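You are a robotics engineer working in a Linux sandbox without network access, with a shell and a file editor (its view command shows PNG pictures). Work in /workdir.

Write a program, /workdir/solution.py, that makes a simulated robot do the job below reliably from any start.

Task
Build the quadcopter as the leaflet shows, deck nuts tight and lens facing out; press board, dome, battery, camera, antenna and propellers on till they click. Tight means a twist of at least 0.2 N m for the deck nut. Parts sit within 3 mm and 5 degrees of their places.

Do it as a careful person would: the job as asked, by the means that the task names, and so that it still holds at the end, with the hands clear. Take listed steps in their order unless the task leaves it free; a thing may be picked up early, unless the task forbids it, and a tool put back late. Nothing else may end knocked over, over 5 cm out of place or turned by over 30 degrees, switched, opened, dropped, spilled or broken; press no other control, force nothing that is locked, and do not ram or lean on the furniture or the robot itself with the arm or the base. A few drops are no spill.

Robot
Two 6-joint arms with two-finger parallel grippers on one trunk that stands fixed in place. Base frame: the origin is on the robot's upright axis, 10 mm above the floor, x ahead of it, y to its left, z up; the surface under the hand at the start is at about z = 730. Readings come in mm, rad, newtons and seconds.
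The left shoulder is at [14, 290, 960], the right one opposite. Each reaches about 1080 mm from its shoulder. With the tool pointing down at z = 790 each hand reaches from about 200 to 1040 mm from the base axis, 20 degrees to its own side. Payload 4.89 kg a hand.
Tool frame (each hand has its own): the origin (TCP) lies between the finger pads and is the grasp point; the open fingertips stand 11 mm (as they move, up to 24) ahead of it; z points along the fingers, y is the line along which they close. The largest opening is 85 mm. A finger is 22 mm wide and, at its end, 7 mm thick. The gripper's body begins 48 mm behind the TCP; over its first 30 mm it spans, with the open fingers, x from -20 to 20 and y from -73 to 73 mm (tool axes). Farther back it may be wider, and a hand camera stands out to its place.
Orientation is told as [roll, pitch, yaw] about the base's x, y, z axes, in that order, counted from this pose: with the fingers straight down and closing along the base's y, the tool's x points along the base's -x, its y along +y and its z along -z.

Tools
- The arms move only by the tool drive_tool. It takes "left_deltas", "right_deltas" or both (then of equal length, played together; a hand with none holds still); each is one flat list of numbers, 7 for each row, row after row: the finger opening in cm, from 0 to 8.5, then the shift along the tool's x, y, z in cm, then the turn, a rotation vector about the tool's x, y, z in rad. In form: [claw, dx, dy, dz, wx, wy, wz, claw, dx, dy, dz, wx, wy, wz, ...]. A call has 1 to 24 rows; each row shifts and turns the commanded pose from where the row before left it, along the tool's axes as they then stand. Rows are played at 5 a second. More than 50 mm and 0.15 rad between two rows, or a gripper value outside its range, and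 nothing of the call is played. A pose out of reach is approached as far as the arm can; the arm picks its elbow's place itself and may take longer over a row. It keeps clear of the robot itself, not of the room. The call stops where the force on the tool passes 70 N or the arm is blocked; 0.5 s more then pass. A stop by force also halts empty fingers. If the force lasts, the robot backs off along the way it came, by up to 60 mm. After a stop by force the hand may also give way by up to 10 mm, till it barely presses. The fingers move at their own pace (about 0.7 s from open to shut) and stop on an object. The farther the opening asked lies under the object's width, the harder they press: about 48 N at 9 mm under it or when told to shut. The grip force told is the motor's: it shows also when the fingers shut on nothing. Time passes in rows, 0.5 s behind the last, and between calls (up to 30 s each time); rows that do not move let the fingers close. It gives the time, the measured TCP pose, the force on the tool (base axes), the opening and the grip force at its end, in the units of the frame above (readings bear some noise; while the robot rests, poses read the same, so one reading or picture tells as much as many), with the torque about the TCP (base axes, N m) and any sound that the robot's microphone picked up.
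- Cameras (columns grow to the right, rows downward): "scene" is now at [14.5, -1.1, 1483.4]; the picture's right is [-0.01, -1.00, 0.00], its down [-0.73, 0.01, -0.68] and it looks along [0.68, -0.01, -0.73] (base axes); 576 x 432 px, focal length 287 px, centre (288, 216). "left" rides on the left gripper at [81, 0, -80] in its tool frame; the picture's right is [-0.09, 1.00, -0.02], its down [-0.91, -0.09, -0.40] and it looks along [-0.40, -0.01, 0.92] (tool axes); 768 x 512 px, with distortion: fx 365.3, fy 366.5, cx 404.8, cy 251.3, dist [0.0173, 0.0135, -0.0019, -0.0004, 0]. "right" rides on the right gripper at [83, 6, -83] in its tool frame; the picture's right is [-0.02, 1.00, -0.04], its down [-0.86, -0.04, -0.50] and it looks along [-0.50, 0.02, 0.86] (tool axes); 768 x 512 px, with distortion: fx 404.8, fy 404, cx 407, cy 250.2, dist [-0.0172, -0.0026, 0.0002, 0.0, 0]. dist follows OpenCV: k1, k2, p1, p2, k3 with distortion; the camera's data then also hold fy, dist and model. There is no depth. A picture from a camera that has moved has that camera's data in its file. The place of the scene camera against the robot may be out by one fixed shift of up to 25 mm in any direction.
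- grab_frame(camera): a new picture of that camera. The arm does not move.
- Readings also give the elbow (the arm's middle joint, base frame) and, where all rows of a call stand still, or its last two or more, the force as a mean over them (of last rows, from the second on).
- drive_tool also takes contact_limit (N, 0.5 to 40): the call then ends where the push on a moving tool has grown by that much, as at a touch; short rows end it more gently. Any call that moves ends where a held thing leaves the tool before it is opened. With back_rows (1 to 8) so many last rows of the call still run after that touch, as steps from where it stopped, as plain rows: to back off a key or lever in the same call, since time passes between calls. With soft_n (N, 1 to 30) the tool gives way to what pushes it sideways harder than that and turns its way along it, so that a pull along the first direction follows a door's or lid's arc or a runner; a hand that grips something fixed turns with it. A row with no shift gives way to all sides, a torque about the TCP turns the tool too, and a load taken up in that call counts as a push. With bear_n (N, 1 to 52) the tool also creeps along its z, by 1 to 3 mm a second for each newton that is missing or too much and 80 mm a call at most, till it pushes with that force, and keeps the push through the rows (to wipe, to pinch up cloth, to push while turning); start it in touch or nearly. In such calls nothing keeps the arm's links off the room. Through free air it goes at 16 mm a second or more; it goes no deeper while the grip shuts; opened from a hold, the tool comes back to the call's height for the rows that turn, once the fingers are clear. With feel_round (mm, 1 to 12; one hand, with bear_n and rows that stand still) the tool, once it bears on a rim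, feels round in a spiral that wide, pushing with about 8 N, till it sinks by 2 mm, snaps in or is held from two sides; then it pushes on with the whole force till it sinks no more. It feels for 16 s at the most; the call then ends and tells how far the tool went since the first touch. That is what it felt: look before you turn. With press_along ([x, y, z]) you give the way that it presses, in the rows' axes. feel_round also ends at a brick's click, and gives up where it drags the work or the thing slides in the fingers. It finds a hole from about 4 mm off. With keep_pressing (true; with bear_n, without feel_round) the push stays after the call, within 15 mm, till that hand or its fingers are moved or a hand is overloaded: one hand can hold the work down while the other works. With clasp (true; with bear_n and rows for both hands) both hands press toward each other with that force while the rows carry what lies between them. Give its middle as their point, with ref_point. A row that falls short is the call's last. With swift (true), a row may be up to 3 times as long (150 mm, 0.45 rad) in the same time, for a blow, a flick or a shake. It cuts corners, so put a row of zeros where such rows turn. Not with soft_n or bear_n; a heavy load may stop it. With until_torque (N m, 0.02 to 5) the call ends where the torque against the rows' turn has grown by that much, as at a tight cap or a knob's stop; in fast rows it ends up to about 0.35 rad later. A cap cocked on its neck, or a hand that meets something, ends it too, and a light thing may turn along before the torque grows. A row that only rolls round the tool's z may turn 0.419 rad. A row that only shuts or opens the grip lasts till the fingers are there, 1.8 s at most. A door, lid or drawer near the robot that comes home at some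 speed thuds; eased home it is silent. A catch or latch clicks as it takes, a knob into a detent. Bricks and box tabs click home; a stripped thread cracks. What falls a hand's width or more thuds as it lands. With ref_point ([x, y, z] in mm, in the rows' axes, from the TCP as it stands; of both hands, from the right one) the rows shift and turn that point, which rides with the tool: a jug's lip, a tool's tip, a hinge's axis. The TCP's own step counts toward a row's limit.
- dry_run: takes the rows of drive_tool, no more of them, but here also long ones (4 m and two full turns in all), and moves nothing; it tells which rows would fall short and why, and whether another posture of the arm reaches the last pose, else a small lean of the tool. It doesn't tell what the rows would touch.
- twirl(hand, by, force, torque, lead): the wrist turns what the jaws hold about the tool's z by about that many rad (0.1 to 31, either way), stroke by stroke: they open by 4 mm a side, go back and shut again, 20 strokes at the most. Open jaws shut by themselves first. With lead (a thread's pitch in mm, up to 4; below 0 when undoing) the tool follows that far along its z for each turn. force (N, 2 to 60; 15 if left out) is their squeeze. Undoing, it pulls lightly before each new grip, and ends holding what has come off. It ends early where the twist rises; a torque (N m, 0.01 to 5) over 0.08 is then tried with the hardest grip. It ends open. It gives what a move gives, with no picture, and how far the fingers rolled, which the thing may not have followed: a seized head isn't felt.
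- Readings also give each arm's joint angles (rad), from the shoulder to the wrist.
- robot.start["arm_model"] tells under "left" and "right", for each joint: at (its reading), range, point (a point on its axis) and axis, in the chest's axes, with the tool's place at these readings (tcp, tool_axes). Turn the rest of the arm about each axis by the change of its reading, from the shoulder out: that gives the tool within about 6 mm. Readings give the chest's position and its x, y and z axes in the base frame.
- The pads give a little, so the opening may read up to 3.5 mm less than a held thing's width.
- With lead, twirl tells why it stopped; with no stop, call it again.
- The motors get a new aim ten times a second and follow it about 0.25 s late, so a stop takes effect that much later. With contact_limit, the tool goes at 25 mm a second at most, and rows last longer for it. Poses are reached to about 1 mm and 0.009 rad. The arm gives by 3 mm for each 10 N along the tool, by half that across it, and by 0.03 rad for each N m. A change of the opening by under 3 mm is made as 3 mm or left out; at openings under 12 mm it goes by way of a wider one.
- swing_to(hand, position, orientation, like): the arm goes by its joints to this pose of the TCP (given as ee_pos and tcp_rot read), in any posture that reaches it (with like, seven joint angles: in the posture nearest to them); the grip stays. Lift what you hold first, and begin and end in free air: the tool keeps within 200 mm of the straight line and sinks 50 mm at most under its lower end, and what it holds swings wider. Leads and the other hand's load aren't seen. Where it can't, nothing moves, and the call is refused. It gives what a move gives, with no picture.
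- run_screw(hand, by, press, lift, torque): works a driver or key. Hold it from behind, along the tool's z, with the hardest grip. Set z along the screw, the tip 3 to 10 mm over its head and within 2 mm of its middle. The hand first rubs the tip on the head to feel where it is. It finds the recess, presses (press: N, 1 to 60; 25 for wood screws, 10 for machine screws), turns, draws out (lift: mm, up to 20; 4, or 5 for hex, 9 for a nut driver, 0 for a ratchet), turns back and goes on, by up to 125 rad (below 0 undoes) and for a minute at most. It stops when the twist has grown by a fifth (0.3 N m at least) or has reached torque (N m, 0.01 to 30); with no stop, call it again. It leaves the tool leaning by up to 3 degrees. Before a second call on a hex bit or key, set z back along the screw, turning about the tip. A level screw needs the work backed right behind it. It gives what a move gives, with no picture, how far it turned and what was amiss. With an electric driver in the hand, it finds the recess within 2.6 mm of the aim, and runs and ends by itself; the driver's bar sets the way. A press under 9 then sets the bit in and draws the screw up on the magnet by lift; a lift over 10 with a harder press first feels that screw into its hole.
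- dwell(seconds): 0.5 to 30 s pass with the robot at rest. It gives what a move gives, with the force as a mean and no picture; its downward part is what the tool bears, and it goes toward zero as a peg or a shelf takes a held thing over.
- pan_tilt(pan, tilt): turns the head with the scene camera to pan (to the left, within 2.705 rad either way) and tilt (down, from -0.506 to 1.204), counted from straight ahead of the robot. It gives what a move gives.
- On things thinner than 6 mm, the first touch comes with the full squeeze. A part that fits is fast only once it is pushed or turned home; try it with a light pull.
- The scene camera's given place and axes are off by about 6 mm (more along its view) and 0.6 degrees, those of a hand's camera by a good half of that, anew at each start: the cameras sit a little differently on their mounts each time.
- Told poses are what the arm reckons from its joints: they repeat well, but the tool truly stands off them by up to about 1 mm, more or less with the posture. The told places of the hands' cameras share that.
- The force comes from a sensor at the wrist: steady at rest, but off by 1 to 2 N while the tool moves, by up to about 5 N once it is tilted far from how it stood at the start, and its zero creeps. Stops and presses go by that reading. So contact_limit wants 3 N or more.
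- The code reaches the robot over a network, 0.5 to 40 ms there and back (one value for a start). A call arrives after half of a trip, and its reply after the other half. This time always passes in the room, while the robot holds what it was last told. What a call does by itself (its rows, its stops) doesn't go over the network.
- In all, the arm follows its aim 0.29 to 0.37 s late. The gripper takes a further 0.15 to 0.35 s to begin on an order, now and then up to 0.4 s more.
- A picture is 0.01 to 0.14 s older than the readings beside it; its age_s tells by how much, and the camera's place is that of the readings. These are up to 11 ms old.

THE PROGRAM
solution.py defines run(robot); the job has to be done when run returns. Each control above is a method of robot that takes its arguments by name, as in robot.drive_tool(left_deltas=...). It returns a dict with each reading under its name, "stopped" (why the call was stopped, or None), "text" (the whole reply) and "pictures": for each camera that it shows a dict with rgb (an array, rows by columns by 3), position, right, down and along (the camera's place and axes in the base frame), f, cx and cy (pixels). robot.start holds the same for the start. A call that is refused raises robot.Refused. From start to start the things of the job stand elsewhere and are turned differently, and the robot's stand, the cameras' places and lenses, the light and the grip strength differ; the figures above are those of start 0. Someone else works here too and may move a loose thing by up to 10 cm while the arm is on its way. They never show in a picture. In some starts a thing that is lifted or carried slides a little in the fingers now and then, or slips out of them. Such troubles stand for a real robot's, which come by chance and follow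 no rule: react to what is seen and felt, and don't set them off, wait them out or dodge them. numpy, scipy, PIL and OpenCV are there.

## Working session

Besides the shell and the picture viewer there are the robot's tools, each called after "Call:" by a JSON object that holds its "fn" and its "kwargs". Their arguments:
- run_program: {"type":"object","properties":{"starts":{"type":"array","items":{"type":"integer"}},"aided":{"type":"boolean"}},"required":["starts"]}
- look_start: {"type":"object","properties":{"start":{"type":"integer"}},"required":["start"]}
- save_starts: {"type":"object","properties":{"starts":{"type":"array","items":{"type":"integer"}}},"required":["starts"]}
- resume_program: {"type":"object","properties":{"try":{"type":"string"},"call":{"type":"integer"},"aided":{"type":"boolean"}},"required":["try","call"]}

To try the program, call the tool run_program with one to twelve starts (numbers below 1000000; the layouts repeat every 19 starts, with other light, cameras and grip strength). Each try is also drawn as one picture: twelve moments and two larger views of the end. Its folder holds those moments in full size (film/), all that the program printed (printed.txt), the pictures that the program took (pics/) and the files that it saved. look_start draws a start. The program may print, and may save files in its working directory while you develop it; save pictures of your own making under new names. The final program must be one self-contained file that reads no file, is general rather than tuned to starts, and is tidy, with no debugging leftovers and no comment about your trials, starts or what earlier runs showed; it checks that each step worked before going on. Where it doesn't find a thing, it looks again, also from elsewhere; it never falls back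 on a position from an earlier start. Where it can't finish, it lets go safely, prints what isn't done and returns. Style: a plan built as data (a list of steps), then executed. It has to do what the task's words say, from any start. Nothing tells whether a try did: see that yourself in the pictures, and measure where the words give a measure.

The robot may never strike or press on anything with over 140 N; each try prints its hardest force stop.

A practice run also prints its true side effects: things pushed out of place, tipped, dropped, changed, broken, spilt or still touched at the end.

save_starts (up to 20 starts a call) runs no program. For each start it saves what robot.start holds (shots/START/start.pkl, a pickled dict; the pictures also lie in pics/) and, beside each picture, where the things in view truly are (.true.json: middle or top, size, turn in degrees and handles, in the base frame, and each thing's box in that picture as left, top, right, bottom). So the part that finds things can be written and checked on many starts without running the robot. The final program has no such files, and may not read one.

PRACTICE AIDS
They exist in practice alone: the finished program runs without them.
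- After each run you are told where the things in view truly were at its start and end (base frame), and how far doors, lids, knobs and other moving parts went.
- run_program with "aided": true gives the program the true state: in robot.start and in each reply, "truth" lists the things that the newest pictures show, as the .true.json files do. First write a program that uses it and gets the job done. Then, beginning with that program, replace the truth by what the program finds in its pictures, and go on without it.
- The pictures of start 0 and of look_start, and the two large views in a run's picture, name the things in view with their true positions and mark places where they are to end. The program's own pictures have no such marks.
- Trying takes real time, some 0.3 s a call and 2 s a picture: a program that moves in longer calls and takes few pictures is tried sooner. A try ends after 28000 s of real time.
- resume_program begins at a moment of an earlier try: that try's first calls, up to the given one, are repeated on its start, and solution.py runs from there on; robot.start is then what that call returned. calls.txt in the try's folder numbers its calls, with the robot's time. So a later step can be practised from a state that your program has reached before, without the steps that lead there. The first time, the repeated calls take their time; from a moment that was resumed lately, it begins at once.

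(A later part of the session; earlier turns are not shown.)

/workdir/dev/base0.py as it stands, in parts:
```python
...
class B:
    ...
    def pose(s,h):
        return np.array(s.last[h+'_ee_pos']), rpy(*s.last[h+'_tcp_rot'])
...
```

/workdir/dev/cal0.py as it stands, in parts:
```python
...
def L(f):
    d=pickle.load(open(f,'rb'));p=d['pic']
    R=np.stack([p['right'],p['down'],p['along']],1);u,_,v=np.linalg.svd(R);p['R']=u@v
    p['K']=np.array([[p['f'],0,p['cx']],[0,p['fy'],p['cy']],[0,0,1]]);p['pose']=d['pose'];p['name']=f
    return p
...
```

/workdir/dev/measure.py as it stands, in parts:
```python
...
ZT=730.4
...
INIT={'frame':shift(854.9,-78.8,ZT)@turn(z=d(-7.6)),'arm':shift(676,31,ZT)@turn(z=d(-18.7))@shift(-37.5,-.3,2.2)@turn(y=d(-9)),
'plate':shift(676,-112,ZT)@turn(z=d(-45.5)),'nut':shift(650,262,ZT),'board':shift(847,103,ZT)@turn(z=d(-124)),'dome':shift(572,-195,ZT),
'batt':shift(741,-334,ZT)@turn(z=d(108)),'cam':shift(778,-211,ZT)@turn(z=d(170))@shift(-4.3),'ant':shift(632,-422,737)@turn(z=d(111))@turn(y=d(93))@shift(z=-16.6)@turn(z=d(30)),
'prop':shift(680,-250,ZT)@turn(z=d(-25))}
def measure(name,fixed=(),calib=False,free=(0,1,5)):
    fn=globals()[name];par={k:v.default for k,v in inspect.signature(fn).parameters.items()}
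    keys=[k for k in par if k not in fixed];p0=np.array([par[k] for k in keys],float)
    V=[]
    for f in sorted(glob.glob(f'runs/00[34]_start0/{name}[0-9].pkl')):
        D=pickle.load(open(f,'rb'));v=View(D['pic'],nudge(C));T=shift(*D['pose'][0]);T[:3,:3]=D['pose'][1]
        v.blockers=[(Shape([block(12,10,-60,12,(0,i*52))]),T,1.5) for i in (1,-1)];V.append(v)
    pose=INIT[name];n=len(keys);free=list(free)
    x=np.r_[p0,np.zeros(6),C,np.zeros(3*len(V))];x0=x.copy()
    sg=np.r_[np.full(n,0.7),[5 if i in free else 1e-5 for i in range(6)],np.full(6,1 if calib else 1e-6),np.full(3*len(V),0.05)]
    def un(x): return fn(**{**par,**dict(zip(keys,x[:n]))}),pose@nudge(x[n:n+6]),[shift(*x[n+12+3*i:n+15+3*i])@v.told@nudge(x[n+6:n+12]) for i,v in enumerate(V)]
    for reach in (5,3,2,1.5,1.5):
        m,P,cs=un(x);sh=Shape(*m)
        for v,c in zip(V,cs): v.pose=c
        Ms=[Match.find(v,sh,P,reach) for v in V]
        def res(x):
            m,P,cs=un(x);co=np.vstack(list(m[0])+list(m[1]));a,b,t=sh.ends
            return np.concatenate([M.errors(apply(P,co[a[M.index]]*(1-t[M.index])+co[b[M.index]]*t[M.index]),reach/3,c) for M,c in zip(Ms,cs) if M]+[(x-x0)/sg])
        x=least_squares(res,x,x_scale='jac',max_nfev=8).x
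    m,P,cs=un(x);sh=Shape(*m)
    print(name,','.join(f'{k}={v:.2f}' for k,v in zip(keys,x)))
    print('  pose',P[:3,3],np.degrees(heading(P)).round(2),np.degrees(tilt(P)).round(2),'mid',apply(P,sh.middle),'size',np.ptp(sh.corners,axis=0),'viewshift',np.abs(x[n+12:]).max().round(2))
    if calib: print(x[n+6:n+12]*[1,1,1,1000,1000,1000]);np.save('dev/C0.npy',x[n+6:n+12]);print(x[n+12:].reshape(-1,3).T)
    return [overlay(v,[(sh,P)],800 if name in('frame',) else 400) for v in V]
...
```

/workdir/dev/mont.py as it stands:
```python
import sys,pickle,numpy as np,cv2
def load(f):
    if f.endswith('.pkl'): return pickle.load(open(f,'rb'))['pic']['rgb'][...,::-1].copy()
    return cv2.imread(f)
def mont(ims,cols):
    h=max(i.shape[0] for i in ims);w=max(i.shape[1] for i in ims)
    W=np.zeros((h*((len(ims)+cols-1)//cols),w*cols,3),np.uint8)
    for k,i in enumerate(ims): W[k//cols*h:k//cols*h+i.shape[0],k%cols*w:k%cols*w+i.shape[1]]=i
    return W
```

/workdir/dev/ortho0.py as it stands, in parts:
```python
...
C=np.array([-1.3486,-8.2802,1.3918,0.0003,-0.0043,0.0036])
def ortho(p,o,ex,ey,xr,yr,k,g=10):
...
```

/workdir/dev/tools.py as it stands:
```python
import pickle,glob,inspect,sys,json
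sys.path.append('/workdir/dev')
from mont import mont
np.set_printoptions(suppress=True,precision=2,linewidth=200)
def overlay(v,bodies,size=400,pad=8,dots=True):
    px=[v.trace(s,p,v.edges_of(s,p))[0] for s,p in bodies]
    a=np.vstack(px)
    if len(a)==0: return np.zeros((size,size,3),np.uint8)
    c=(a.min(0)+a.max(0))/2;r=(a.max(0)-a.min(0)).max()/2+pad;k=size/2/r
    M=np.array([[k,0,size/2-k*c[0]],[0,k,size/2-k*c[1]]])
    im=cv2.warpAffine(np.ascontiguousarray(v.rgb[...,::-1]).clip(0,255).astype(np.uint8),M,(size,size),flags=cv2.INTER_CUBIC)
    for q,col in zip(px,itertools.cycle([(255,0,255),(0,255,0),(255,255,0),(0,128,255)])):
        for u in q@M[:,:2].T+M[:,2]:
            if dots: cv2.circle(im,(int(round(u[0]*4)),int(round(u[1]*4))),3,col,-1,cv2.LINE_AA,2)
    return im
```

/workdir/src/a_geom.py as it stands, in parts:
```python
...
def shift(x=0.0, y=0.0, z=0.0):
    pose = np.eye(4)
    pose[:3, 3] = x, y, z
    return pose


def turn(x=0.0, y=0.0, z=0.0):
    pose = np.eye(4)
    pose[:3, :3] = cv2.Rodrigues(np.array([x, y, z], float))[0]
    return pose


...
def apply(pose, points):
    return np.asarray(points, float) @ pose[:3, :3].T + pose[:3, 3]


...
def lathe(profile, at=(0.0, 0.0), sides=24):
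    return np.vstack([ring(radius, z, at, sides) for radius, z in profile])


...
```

Call:
{"fn": "run_program", "kwargs": {"starts": [0]}}

```text
start 0: the program ran to its end; ended at 66 s after 51 calls; force stops 0; side effects: none; picture: runs/005_start0/film.png
truly, at the start (base frame, mm): quadcopter frame middle [844.0, -77.0, 746.0], turned 83.0 degrees; red motor arm middle [692.0, 376.0, 747.0], turned 64.0 degrees; yellow motor arm middle [676.0, 31.0, 747.0], turned -19.0 degrees; red motor arm middle [770.0, 58.0, 747.0], turned -91.0 degrees; yellow motor arm middle [547.0, 11.0, 747.0], turned 92.0 degrees; deck plate middle [676.0, -112.0, 738.0], turned -135.0 degrees; deck nut middle [885.0, 273.0, 737.0], turned -125.0 degrees; deck nut middle [650.0, 262.0, 737.0], turned 72.0 degrees; flight board middle [847.0, 103.0, 736.0], turned -124.0 degrees; clear dome middle [572.0, -195.0, 747.0], turned -22.0 degrees; flight battery middle [741.0, -334.0, 741.0], turned 108.0 degrees; flight camera middle [778.0, -211.0, 741.0], turned -100.0 degrees; stub antenna middle [632.0, -422.0, 737.0], turned 111.0 degrees; red propeller middle [513.0, -283.0, 738.0], turned -89.0 degrees; yellow propeller middle [680.0, -250.0, 738.0], turned -25.0 degrees; red propeller middle [837.0, -304.0, 738.0], turned -93.0 degrees
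truly, at the end (base frame, mm): quadcopter frame middle [844.0, -77.0, 746.0], turned 83.0 degrees; red motor arm middle [692.0, 376.0, 747.0], turned 64.0 degrees; yellow motor arm middle [676.0, 31.0, 747.0], turned -19.0 degrees; red motor arm middle [770.0, 58.0, 747.0], turned -91.0 degrees; yellow motor arm middle [547.0, 11.0, 747.0], turned 92.0 degrees; deck plate middle [676.0, -112.0, 738.0], turned -135.0 degrees; deck nut middle [650.0, 262.0, 737.0], turned 72.0 degrees; flight board middle [847.0, 103.0, 736.0], turned -124.0 degrees; clear dome middle [572.0, -195.0, 747.0], turned -22.0 degrees; flight battery middle [741.0, -334.0, 741.0], turned 108.0 degrees; flight camera middle [778.0, -211.0, 741.0], turned -100.0 degrees; stub antenna middle [632.0, -422.0, 737.0], turned 111.0 degrees; red propeller middle [513.0, -283.0, 738.0], turned -89.0 degrees; yellow propeller middle [680.0, -250.0, 738.0], turned -25.0 degrees; red propeller middle [837.0, -304.0, 738.0], turned -93.0 degrees; printed board case middle [619.0, 578.0, 739.0], turned 17.0 degrees
4 [599.6, -329.9, 754.3] [0.007, 0.0, 0.0] [-0.4, -0.2, 3.3] 0.0 37.5 None {'left_mean force': [0.02, -0.13, 0.24], 'right_mean force': [-0.63, -0.05, 3.09]}
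+3 50.7 [599.6, -329.9, 754.3] [0.005, 0.0, 0.0] [-2.4, 0.0, 10.7] 0.0 37.4 None {'left_mean force': [0.01, -0.12, 0.28], 'right_mean force': [-2.58, -0.09, 10.55]}
up 51.9 [599.7, -330.1, 759.2] [0.007, 0.0, 0.0] [-0.5, -0.3, -0.6] 0.0 37.5 None {'left_mean force': [-0.11, 0.3, 0.25], 'right_mean force': [-0.42, -0.22, -0.28]}
touchfast 53.0 [599.9, -329.7, 754.4] [0.007, 0.0, 0.0] [0.4, 0.3, 1.0] 0.0 37.5 stopped in row 1 (right hand): the force on the tool changed by as much as was asked; the commanded pose now lies on the row's line, as far along as the tool got {'stopped in row 1 (right hand)': "the force on the tool changed by as much as was asked; the commanded pose now lies on the row's line, as far along as the tool got"}
hold 54.3 [599.8, -329.8, 754.4] [0.007, 0.0, 0.0] [-0.2, -0.1, 0.4] 0.0 37.7 None {'left_mean force': [-0.03, 0.24, 0.37], 'right_mean force': [0.07, -0.04, 0.61]}
up 55.5 [599.7, -330.0, 759.8] [0.007, 0.0, 0.0] [-0.4, -0.1, 0.1] 0.0 37.3 None {'left_mean force': [-0.03, 0.24, 0.38], 'right_mean force': [-0.18, -0.13, -0.05]}
bear 58.1 [599.6, -329.9, 754.2] [0.006, 0.0, 0.0] [-2.6, -0.4, 10.9] 0.0 37.5 None {'left_mean force': [-0.04, 0.24, 0.43], 'right_mean force': [-1.87, -0.35, 8.67]}
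hold 59.3 [599.6, -329.9, 754.2] [0.006, 0.0, 0.0] [-2.4, -0.5, 10.9] 0.0 37.8 None {'left_mean force': [-0.06, 0.25, 0.44], 'right_mean force': [-2.39, -0.43, 10.8]}
bear 62.0 [599.5, -329.9, 754.1] [0.004, -0.002, 0.0] [-9.5, -0.5, 38.2] 0.0 37.9 None {'left_mean force': [-0.06, 0.26, 0.45], 'right_mean force': [-9.01, -0.6, 36.24]}
hold 63.2 [599.5, -329.9, 754.1] [0.004, -0.002, 0.0] [-9.6, -0.6, 38.3] 0.0 37.7 None {'left_mean force': [-0.05, 0.27, 0.44], 'right_mean force': [-9.5, -0.55, 38.24]}
up 64.4 [600.7, -329.9, 754.4] [0.006, -0.002, 0.0] [-0.7, 0.1, 13.2] 0.0 37.6 None {'left_mean force': [-0.27, -0.06, 0.24], 'right_mean force': [-0.66, -0.18, 13.08]}
up 65.6 [600.0, -330.2, 778.9] [0.007, 0.0, 0.0] [-0.3, -0.1, -0.3] 0.0 37.2 None {'left_mean force': [0.23, 0.02, 0.31], 'right_mean force': [-0.48, -0.18, -0.01]}
right hand would fall short: row 1 (row 1: joint 3 at its end (1 is at the shoulder); short by 420.0 mm and 0.0 rad; no clear posture reaches the last pose from here)
{'stopped': None, 'text': 'every row is in reach', 'every row is in reach': '', 'pictures': {}}
```

```bash
cd /workdir; head -12 runs/005_start0/printed.txt | cut -c1-330; cat > dev/o1.py <<'E'
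import sys;sys.path.append('dev')
import ortho0
from ortho0 import *
ortho0.C[:]=np.load('dev/C0.npy')
P=lambda n:L(f'runs/005_start0/{n}.pkl')
ex=np.array([1.,0,0])
r1=np.hstack([ortho(P(n),[600,180,830],ex,Z,(-140,100),(-40,200),2.5,20) for n in ['g_side85','g_front85','g_front0']])
r2=np.hstack([ortho(P(n),[600,169,830],ex,Z,(-75,75),(-35,65),4,10) for n in ['g_front85','g_front60','g_front20']])
r3=np.hstack([cv2.resize(P(n)['rgb'][...,::-1],(600,400)) for n in ['own60','own20','own0']])
cv2.imwrite('v/a.png',np.vstack([r1,r2,r3]))
E
python3 dev/o1.py
```

```text
85 11.4 [599.2, 179.3, 830.1] [0.001, 0.0, 1.569] [0.5, -0.3, 0.1] 85.1 0.1 None {'left_mean force': [0.39, -0.16, 0.17], 'right_mean force': [0.69, -1.37, -2.02]}
60 13.5 [600.4, 180.4, 830.0] [0.001, 0.0, 1.569] [-0.3, -0.1, 0.5] 60.5 0.1 None {'left_mean force': [-0.18, -0.07, 0.49], 'right_mean force': [0.69, -1.37, -1.99]}
40 15.9 [600.4, 180.4, 830.0] [0.001, 0.0, 1.569] [-0.1, -0.3, 0.7] 40.5 0.1 None {'left_mean force': [-0.16, -0.1, 0.51], 'right_mean force': [0.69, -1.36, -1.99]}
20 18.4 [599.3, 179.4, 830.2] [0.001, 0.0, 1.569] [0.1, -0.3, -0.1] 20.5 0.0 None {'left_mean force': [0.17, -0.29, -0.05], 'right_mean force': [0.71, -1.37, -1.92]}
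0 21.1 [600.4, 180.5, 830.2] [0.001, 0.0, 1.569] [-0.2, -0.8, 0.0] 0.0 34.6 None {'left_mean force': [-0.39, -0.69, -0.17], 'right_mean force': [0.68, -1.39, -1.88]}
m 42.5 [599.6, -330.5, 790.3] [-0.002, 0.0, 0.0] [-0.4, 0.0, -0.2] 0.0 37.5 None {'left_mean force': [0.21, 0.29, 0.19], 'right_mean force': [0.04, -0.04, -0.04]}
m 43.7 [599.6, -330.2, 765.2] [0.007, 0.0, 0.0] [-0.1, -0.5, 0.3] 0.0 38.0 None {'left_mean force': [-0.02, 0.01, 0.25], 'right_mean force': [0.06, -0.23, 0.19]}
touch 47.0 [599.6, -329.9, 754.3] [0.007, 0.0, 0.0] [0.2, 0.1, 0.7] 0.0 37.5 stopped in row 14 (right hand): the force on the tool changed by as much as was asked; the commanded pose now lies on the row's line, as far along as the tool got {'stopped in row 14 (right hand)': "the force on the tool changed by as much as was asked;
hold 48.2 [599.6, -329.9, 754.3] [0.007, 0.0, 0.0] [-0.3, 0.0, 0.8] 0.0 38.3 None {'left_mean force': [0.01, -0.15, 0.24], 'right_mean force': [-0.15, -0.04, 0.7]}
+1 49.4 [599.6, -329.9, 754.3] [0.007, 0.0, 0.0] [-0.4, -0.2, 3.3] 0.0 37.5 None {'left_mean force': [0.02, -0.13, 0.24], 'right_mean force': [-0.63, -0.05, 3.09]}
+3 50.7 [599.6, -329.9, 754.3] [0.005, 0.0, 0.0] [-2.4, 0.0, 10.7] 0.0 37.4 None {'left_mean force': [0.01, -0.12, 0.28], 'right_mean force': [-2.58, -0.09, 10.55]}
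up 51.9 [599.7, -330.1, 759.2] [0.007, 0.0, 0.0] [-0.5, -0.3, -0.6] 0.0 37.5 None {'left_mean force': [-0.11, 0.3, 0.25], 'right_mean force': [-0.42, -0.22, -0.28]}
```

View /workdir/v/a.png

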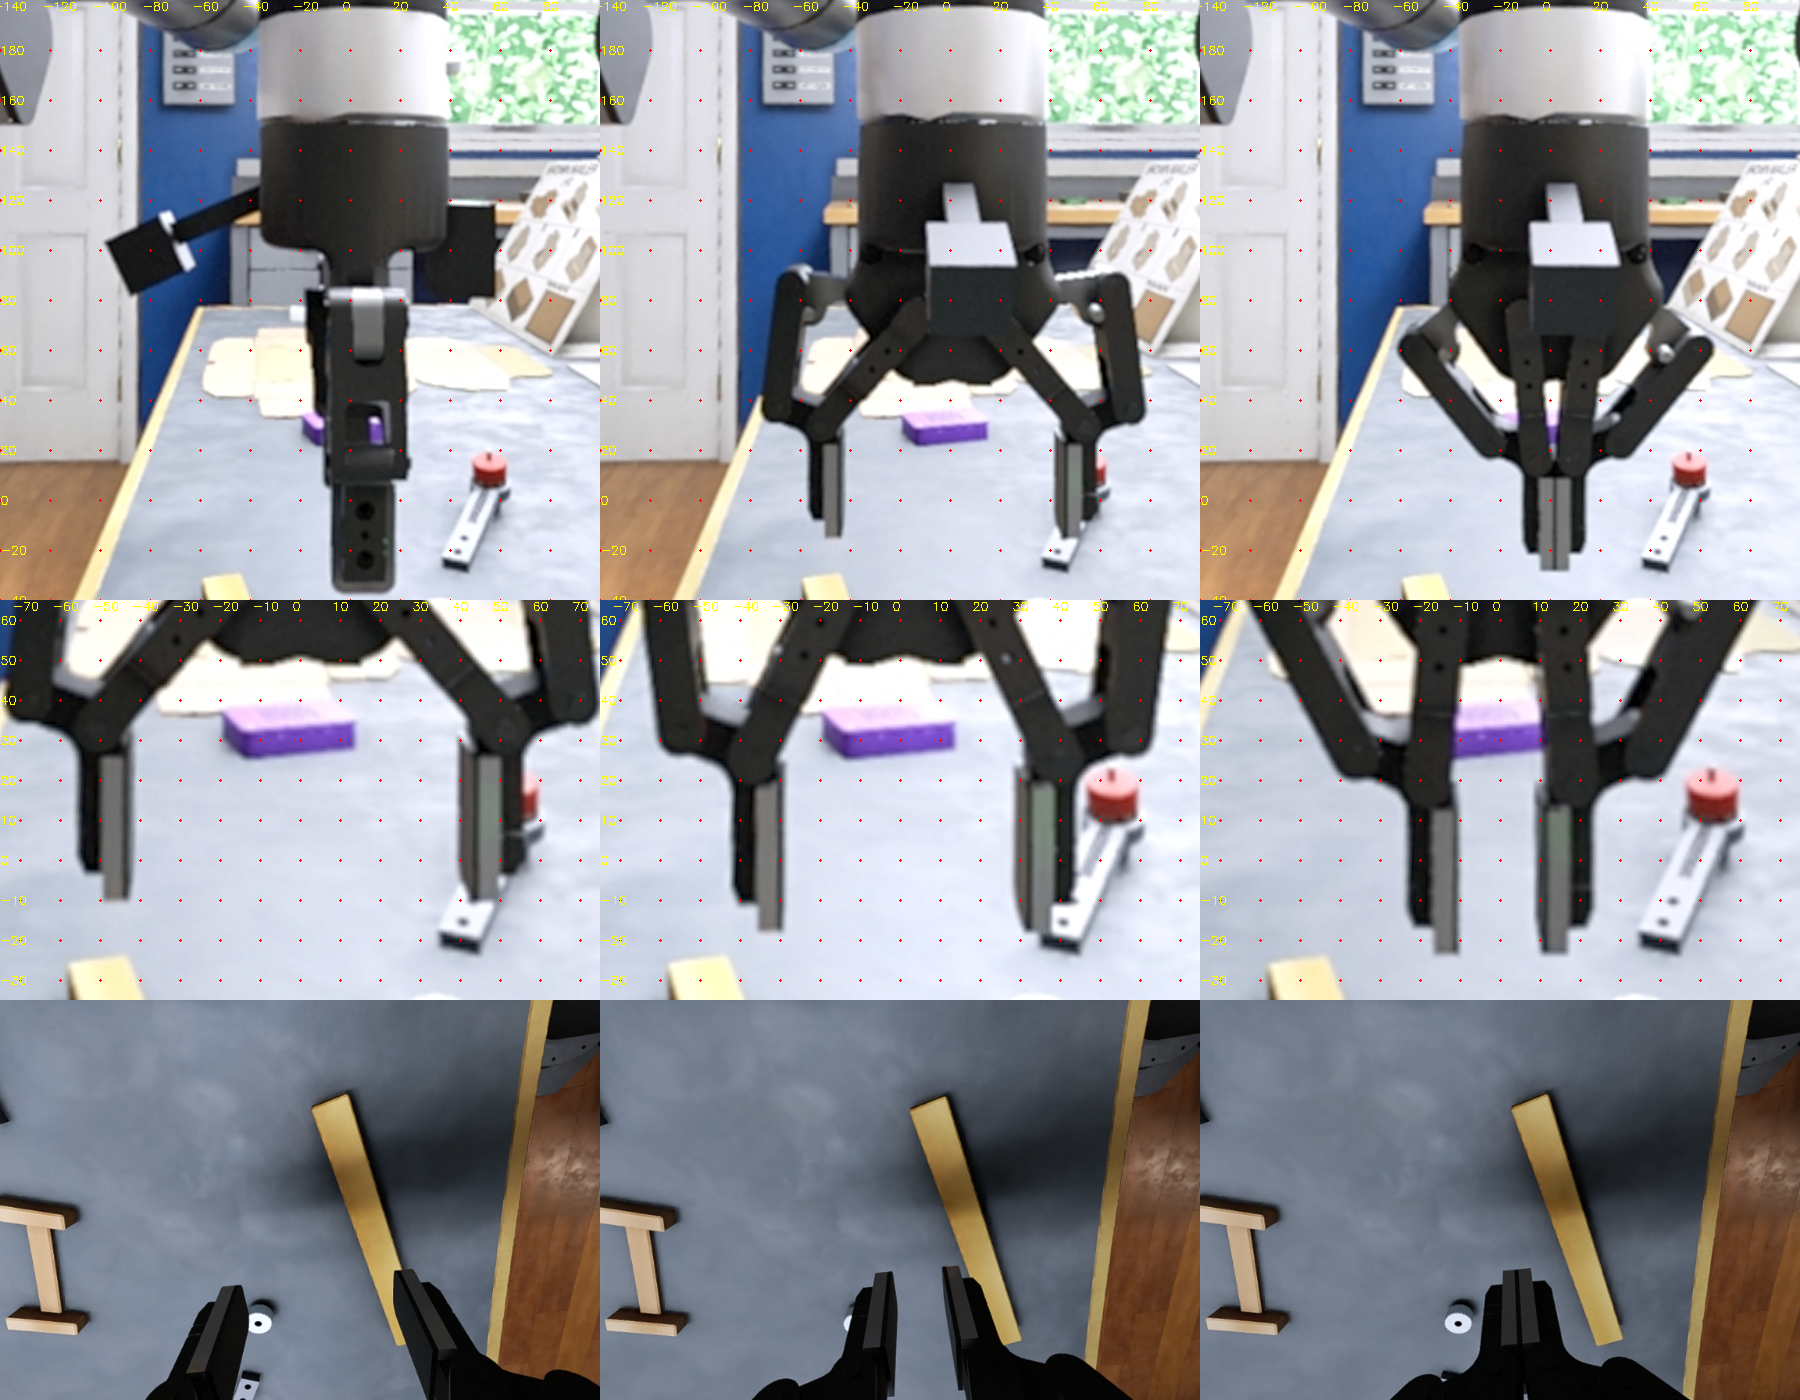

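```bash
cd /workdir; cat dev/base0.py > solution.py; cat >> solution.py <<'E'
def run(robot):
    b=B(robot);rng=np.random.default_rng(0)
    p,R=b.pose('right');log=[]
    def go(tag,rows):
        nonlocal p,R
        for r in rows:
            p=p+R@np.array(r[:3]);R=R@Rot.from_rotvec(r[3:]).as_matrix()
        b.last=robot.drive_tool(right_deltas=[float(x) for r in rows for x in [8.5,*(np.array(r[:3])/10),*r[3:]]])
        q,S=b.pose('right')
        log.append((tag,np.sum(rows,0),R.T@(q-p),Rot.from_matrix(R.T@S).as_rotvec()))
    Z=[0]*6
    for i in range(12): go('ramp',[[0.2,0.1,6*(-1)**i,0,0,0],Z])
    for i in range(12): go('rramp',[[0,0,6*(-1)**i,0,0,0.002],Z])
    for i in range(10): go('one3',[[*rng.uniform(2,4,3)*(-1)**i,0,0,0],Z])
    for i in range(10): go('one10',[[*rng.uniform(6,14,3)*(-1)**i,*rng.uniform(.04,.08,3)*(-1)**i],Z])
    for i in range(10): go('one25',[[*rng.uniform(20,28,3)*(-1)**i,0,0,0.14*(-1)**i],Z])
    for i in range(10): go('vert',[[*rng.uniform(-3,3,2),20*(-1)**i,0,0,0],Z])
    for i in range(10): go('L',[[*rng.uniform(-10,10,2),0,0,0,0],[0,0,5*(-1)**i,0,0,0],[0,0,5*(-1)**i,0,0,0],Z])
    pickle.dump(log,open('log.pkl','wb'))
E
```

```text
(no output)
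```

Call:
{"fn": "run_program", "kwargs": {"starts": [0], "aided": true}}

```text
start 0: the program ran to its end; ended at 80 s after 74 calls; force stops 0; side effects: none; picture: runs/006_start0/film.png
truly, at the start (base frame, mm): quadcopter frame middle [844.0, -77.0, 746.0], turned 83.0 degrees; red motor arm middle [692.0, 376.0, 747.0], turned 64.0 degrees; yellow motor arm middle [676.0, 31.0, 747.0], turned -19.0 degrees; red motor arm middle [770.0, 58.0, 747.0], turned -91.0 degrees; yellow motor arm middle [547.0, 11.0, 747.0], turned 92.0 degrees; deck plate middle [676.0, -112.0, 738.0], turned -135.0 degrees; deck nut middle [885.0, 273.0, 737.0], turned -125.0 degrees; deck nut middle [650.0, 262.0, 737.0], turned 72.0 degrees; flight board middle [847.0, 103.0, 736.0], turned -124.0 degrees; clear dome middle [572.0, -195.0, 747.0], turned -22.0 degrees; flight battery middle [741.0, -334.0, 741.0], turned 108.0 degrees; flight camera middle [778.0, -211.0, 741.0], turned -100.0 degrees; stub antenna middle [632.0, -422.0, 737.0], turned 111.0 degrees; red propeller middle [513.0, -283.0, 738.0], turned -89.0 degrees; yellow propeller middle [680.0, -250.0, 738.0], turned -25.0 degrees; red propeller middle [837.0, -304.0, 738.0], turned -93.0 degrees
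truly, at the end (base frame, mm): quadcopter frame middle [844.0, -77.0, 746.0], turned 83.0 degrees; red motor arm middle [692.0, 376.0, 747.0], turned 64.0 degrees; yellow motor arm middle [676.0, 31.0, 747.0], turned -19.0 degrees; red motor arm middle [770.0, 58.0, 747.0], turned -91.0 degrees; yellow motor arm middle [547.0, 11.0, 747.0], turned 92.0 degrees; deck plate middle [676.0, -112.0, 738.0], turned -135.0 degrees; deck nut middle [885.0, 273.0, 737.0], turned -125.0 degrees; deck nut middle [650.0, 262.0, 737.0], turned 72.0 degrees; flight board middle [847.0, 103.0, 736.0], turned -124.0 degrees; clear dome middle [572.0, -195.0, 747.0], turned -22.0 degrees; flight battery middle [741.0, -334.0, 741.0], turned 108.0 degrees; flight camera middle [778.0, -211.0, 741.0], turned -100.0 degrees; stub antenna middle [632.0, -422.0, 737.0], turned 111.0 degrees; red propeller middle [513.0, -283.0, 738.0], turned -89.0 degrees; yellow propeller middle [680.0, -250.0, 738.0], turned -25.0 degrees; red propeller middle [837.0, -304.0, 738.0], turned -93.0 degrees
```

```bash
cd /workdir; python3 -c "
import pickle,numpy as np
np.set_printoptions(suppress=True,precision=1,linewidth=200)
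for t,d,e,r in pickle.load(open('runs/006_start0/log.pkl','rb')): print(t,*e.round(1),'|',*(r*1000).round().astype(int))
" | paste - - 
```

```text
ramp 0.3 -0.5 0.3 | 0 0 0	ramp 0.1 -0.6 -0.2 | 0 0 0
ramp -0.2 -0.3 0.3 | 0 0 0	ramp -0.1 -0.6 0.0 | 0 0 0
ramp 0.7 -0.6 -0.1 | 0 0 0	ramp 0.7 -0.1 -0.1 | 0 0 0
ramp 0.4 -0.1 0.4 | 0 0 0	ramp 0.2 -0.4 0.0 | 0 0 0
ramp -0.0 -0.2 -0.1 | 0 0 0	ramp 0.2 -0.3 0.5 | 0 0 0
ramp -0.1 -0.4 -0.3 | 0 0 0	ramp 0.1 -0.6 0.3 | 0 0 0
rramp -0.3 -0.5 0.2 | 0 0 -2	rramp 0.3 -0.5 0.3 | 0 0 -4
rramp -0.0 -0.6 0.5 | 0 0 3	rramp 0.1 -0.3 0.3 | 0 0 1
rramp 0.3 -0.5 0.3 | 0 0 -1	rramp 0.3 -0.4 0.0 | 0 0 -3
rramp 0.2 -0.5 0.5 | 0 0 -5	rramp 0.2 -0.5 -0.1 | 0 0 1
rramp 0.1 -0.2 -0.1 | 0 0 -1	rramp 0.3 -0.5 0.7 | 0 0 -3
rramp 0.3 -0.5 0.3 | 0 0 -5	rramp 0.4 -0.5 0.2 | 0 0 2
one3 -0.0 0.1 0.1 | 0 0 2	one3 0.1 -0.4 0.1 | 0 0 2
one3 0.3 -0.7 0.3 | 0 0 2	one3 0.8 0.0 0.3 | 0 0 2
one3 0.4 -0.0 0.3 | 0 0 2	one3 0.4 0.3 -0.0 | 0 0 2
one3 0.4 -0.1 0.2 | 0 0 2	one3 0.3 -0.1 0.3 | 0 0 2
one3 0.2 0.2 0.5 | 0 0 2	one3 0.2 -0.3 0.2 | 0 0 2
one10 0.2 -0.0 -0.2 | 1 -5 -1	one10 0.4 -0.5 0.6 | 2 -4 -2
one10 -0.3 0.0 -0.1 | 4 -4 1	one10 0.3 0.0 0.3 | -2 -2 -1
one10 0.5 0.4 0.2 | 2 -4 -2	one10 0.2 -0.4 0.3 | -1 -4 1
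one10 -0.1 -0.4 0.1 | 3 2 -2	one10 0.1 -0.5 0.1 | 1 -1 3
one10 0.3 -0.6 0.5 | 2 -5 -4	one10 0.1 -0.2 0.3 | -1 -3 0
one25 0.6 -0.6 0.5 | 1 -1 -5	one25 0.6 0.0 -0.0 | -1 -5 1
one25 0.4 0.2 -0.2 | 1 -2 -2	one25 -0.1 0.0 0.5 | -1 3 -4
one25 0.7 0.1 0.1 | -1 -4 2	one25 0.3 -0.1 0.2 | -2 5 1
one25 -0.0 -0.0 -0.0 | 1 3 -1	one25 0.2 0.3 0.1 | -3 -1 1
one25 0.7 -0.1 0.3 | 1 3 -3	one25 0.1 -0.0 -0.1 | -3 1 -1
vert 0.2 -0.0 -0.0 | -1 1 -1	vert 0.8 0.3 0.1 | -1 1 -1
vert 0.3 0.5 0.4 | -1 1 -1	vert -0.1 0.4 0.8 | -1 1 -1
vert 0.4 -0.2 0.5 | -1 1 -1	vert 0.4 0.3 0.0 | -1 1 -1
vert 0.8 0.2 0.4 | -1 1 -1	vert 0.5 0.3 0.2 | -1 1 -1
vert 0.8 -0.4 0.1 | -1 1 -1	vert 0.6 -0.0 -0.1 | -1 1 -1
L 0.5 0.2 0.1 | -1 1 -1	L 0.5 0.1 0.4 | -1 1 -1
L 0.2 0.1 0.1 | -1 1 -1	L 0.3 0.0 0.2 | -1 1 -1
L 0.4 0.1 -0.1 | -1 1 -1	L 0.4 0.7 0.3 | -1 1 -1
L 0.4 0.2 0.7 | -1 1 -1	L 0.2 0.1 0.9 | -1 1 -1
L 0.0 0.3 0.3 | -1 1 -1	L 0.4 0.3 0.3 | -1 1 -1
```

```bash
cd /workdir; python3 -c "
import pickle,numpy as np
np.set_printoptions(suppress=True,precision=1,linewidth=250)
L=pickle.load(open('runs/006_start0/log.pkl','rb'))
c=np.cumsum([l[1][:3] for l in L[:34]],0);m=c+np.array([l[2] for l in L[:34]])
for k in range(3):
  print('cmd',c[:,k]);print('mea',m[:,k])
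e=np.array([l[2] for l in L[24:]]);print(e.mean(0),e.std(0)*10)
"
```

```text
cmd [0.2 0.4 0.6 0.8 1.  1.2 1.4 1.6 1.8 2.  2.2 2.4 2.4 2.4 2.4 2.4 2.4 2.4 2.4 2.4 2.4 2.4 2.4 2.4 5.7 3.6 6.9 3.  6.7 4.3 6.9 4.7 7.9 4. ]
mea [0.5 0.5 0.4 0.7 1.7 1.9 1.8 1.8 1.8 2.2 2.1 2.5 2.1 2.7 2.4 2.5 2.7 2.7 2.6 2.6 2.5 2.7 2.7 2.8 5.7 3.8 7.1 3.8 7.1 4.7 7.4 5.  8.1 4.2]
cmd [ 0.1  0.2  0.3  0.4  0.5  0.6  0.7  0.8  0.9  1.   1.1  1.2  1.2  1.2  1.2  1.2  1.2  1.2  1.2  1.2  1.2  1.2  1.2  1.2  3.7  0.1  3.6 -0.1  2.  -1.7  1.1 -2.2  0.6 -2.8]
mea [-0.4 -0.4 -0.  -0.2 -0.1  0.5  0.6  0.4  0.7  0.7  0.7  0.6  0.7  0.7  0.6  0.9  0.7  0.8  0.7  0.7  1.   0.7  0.7  0.7  3.8 -0.3  2.9 -0.   2.  -1.5  1.  -2.4  0.8 -3.1]
cmd [ 6.   0.   6.   0.   6.   0.   6.   0.   6.   0.   6.   0.   6.   0.   6.   0.   6.   0.   6.   0.   6.   0.   6.   0.   2.1 -1.7  1.3 -0.7  2.8 -0.3  1.8 -1.5  2.5 -0.8]
mea [ 6.3 -0.2  6.3  0.   5.9 -0.1  6.4  0.   5.9  0.5  5.7  0.3  6.2  0.3  6.5  0.3  6.3  0.   6.5 -0.1  5.9  0.7  6.3  0.2  2.2 -1.6  1.6 -0.4  3.1 -0.3  2.  -1.2  3.  -0.6]
[ 0.3 -0.   0.2] [2.5 3.  2.4]
```

```bash
cd /workdir; export OMP_NUM_THREADS=1; cat > dev/m2.py <<'E'
__name__='x'
exec(open('dev/measure.py').read().replace("00[34]_start0","00[345]_start0"))
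def prop(R=7.85,z0=9.5,r1=6.3,z1=13.3,r2=3.3,z2=15.3,a0=3,b0=3,a1=6.5,b1=6.5,x1=18,a2=7.3,b2=7.3,x2=28,a3=6,b3=6,x3=38,a4=3,b4=3,x4=43.5,bz=5,p0=-.45,p4=-.28):
    S=[lathe([(R,0),(R,z0),(r1,z1),(r2,z2),(.3,z2+.5)])]
    st=[(7.5,a0,b0),(x1,a1,b1),(x2,a2,b2),(x3,a3,b3),(x4,a4,b4)]
    pt=lambda x:p0+(p4-p0)*(x-7.5)/36
    sec=[np.array([[x,y*np.cos(pt(x)),bz+y*np.sin(pt(x))] for y in (a,-b)]+[[x,0,bz+.8],[x,0,bz-.8]]) for x,a,b in st]
    return S+[apply(turn(z=a),np.vstack(sec)) for a in (0,np.pi)],[]
def rprop(R=7.85,z0=9.5,r1=6.3,z1=13.3,r2=3.3,z2=15.3,a0=3,b0=3,a1=6.5,b1=6.5,x1=18,a2=7.3,b2=7.3,x2=28,a3=6,b3=6,x3=38,a4=3,b4=3,x4=43.5,bz=5,p0=.45,p4=.28): return prop(**locals())
INIT['rprop']=shift(513,-283,ZT+.3)@turn(z=d(-89));INIT['prop']=shift(680.9,-250.4,ZT+.3)@turn(z=d(-25))
INIT['ant']=INIT['ant']@turn(z=d(30))
ims=measure('prop',fixed=('x1','x2','x3'))[-3:]+measure('rprop',fixed=('x1','x2','x3'))+measure('ant',free=range(6))[-2:]
cv2.imwrite('v/a.png',mont(ims,4))
E
python3 dev/m2.py
```

```text
prop R=7.87,z0=9.99,r1=6.67,z1=12.93,r2=3.30,z2=15.30,a0=3.87,b0=3.89,a1=6.99,b1=6.95,a2=7.49,b2=7.39,a3=5.85,b3=5.70,a4=3.08,b4=2.93,x4=43.98,bz=4.88,p0=-0.53,p4=-0.19
  pose [ 680.8  -250.44  730.7 ] -25.08 0.0 mid [ 680.8  -250.44  738.6 ] size [87.96 15.75 15.8 ] viewshift 0.06
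rprop R=7.70,z0=9.86,r1=6.36,z1=13.09,r2=3.30,z2=15.30,a0=3.88,b0=3.82,a1=6.96,b1=6.87,a2=7.47,b2=7.31,a3=5.60,b3=5.59,a4=2.60,b4=2.90,x4=44.02,bz=4.98,p0=0.57,p4=0.18
  pose [ 512.91 -283.26  730.7 ] -89.47 0.0 mid [ 512.91 -283.26  738.6 ] size [88.04 15.4  15.8 ] viewshift 0.01
ant hr=7.43,hz=8.42,r0=7.14,r1=6.21,z1=14.26,z2=29.27,r3=3.95,z3=33.35
  pose [ 637.96 -437.26  738.58] -157.32 93.52 mid [ 632.09 -421.69  737.56] size [14.86 14.28 33.35] viewshift 0.06
```

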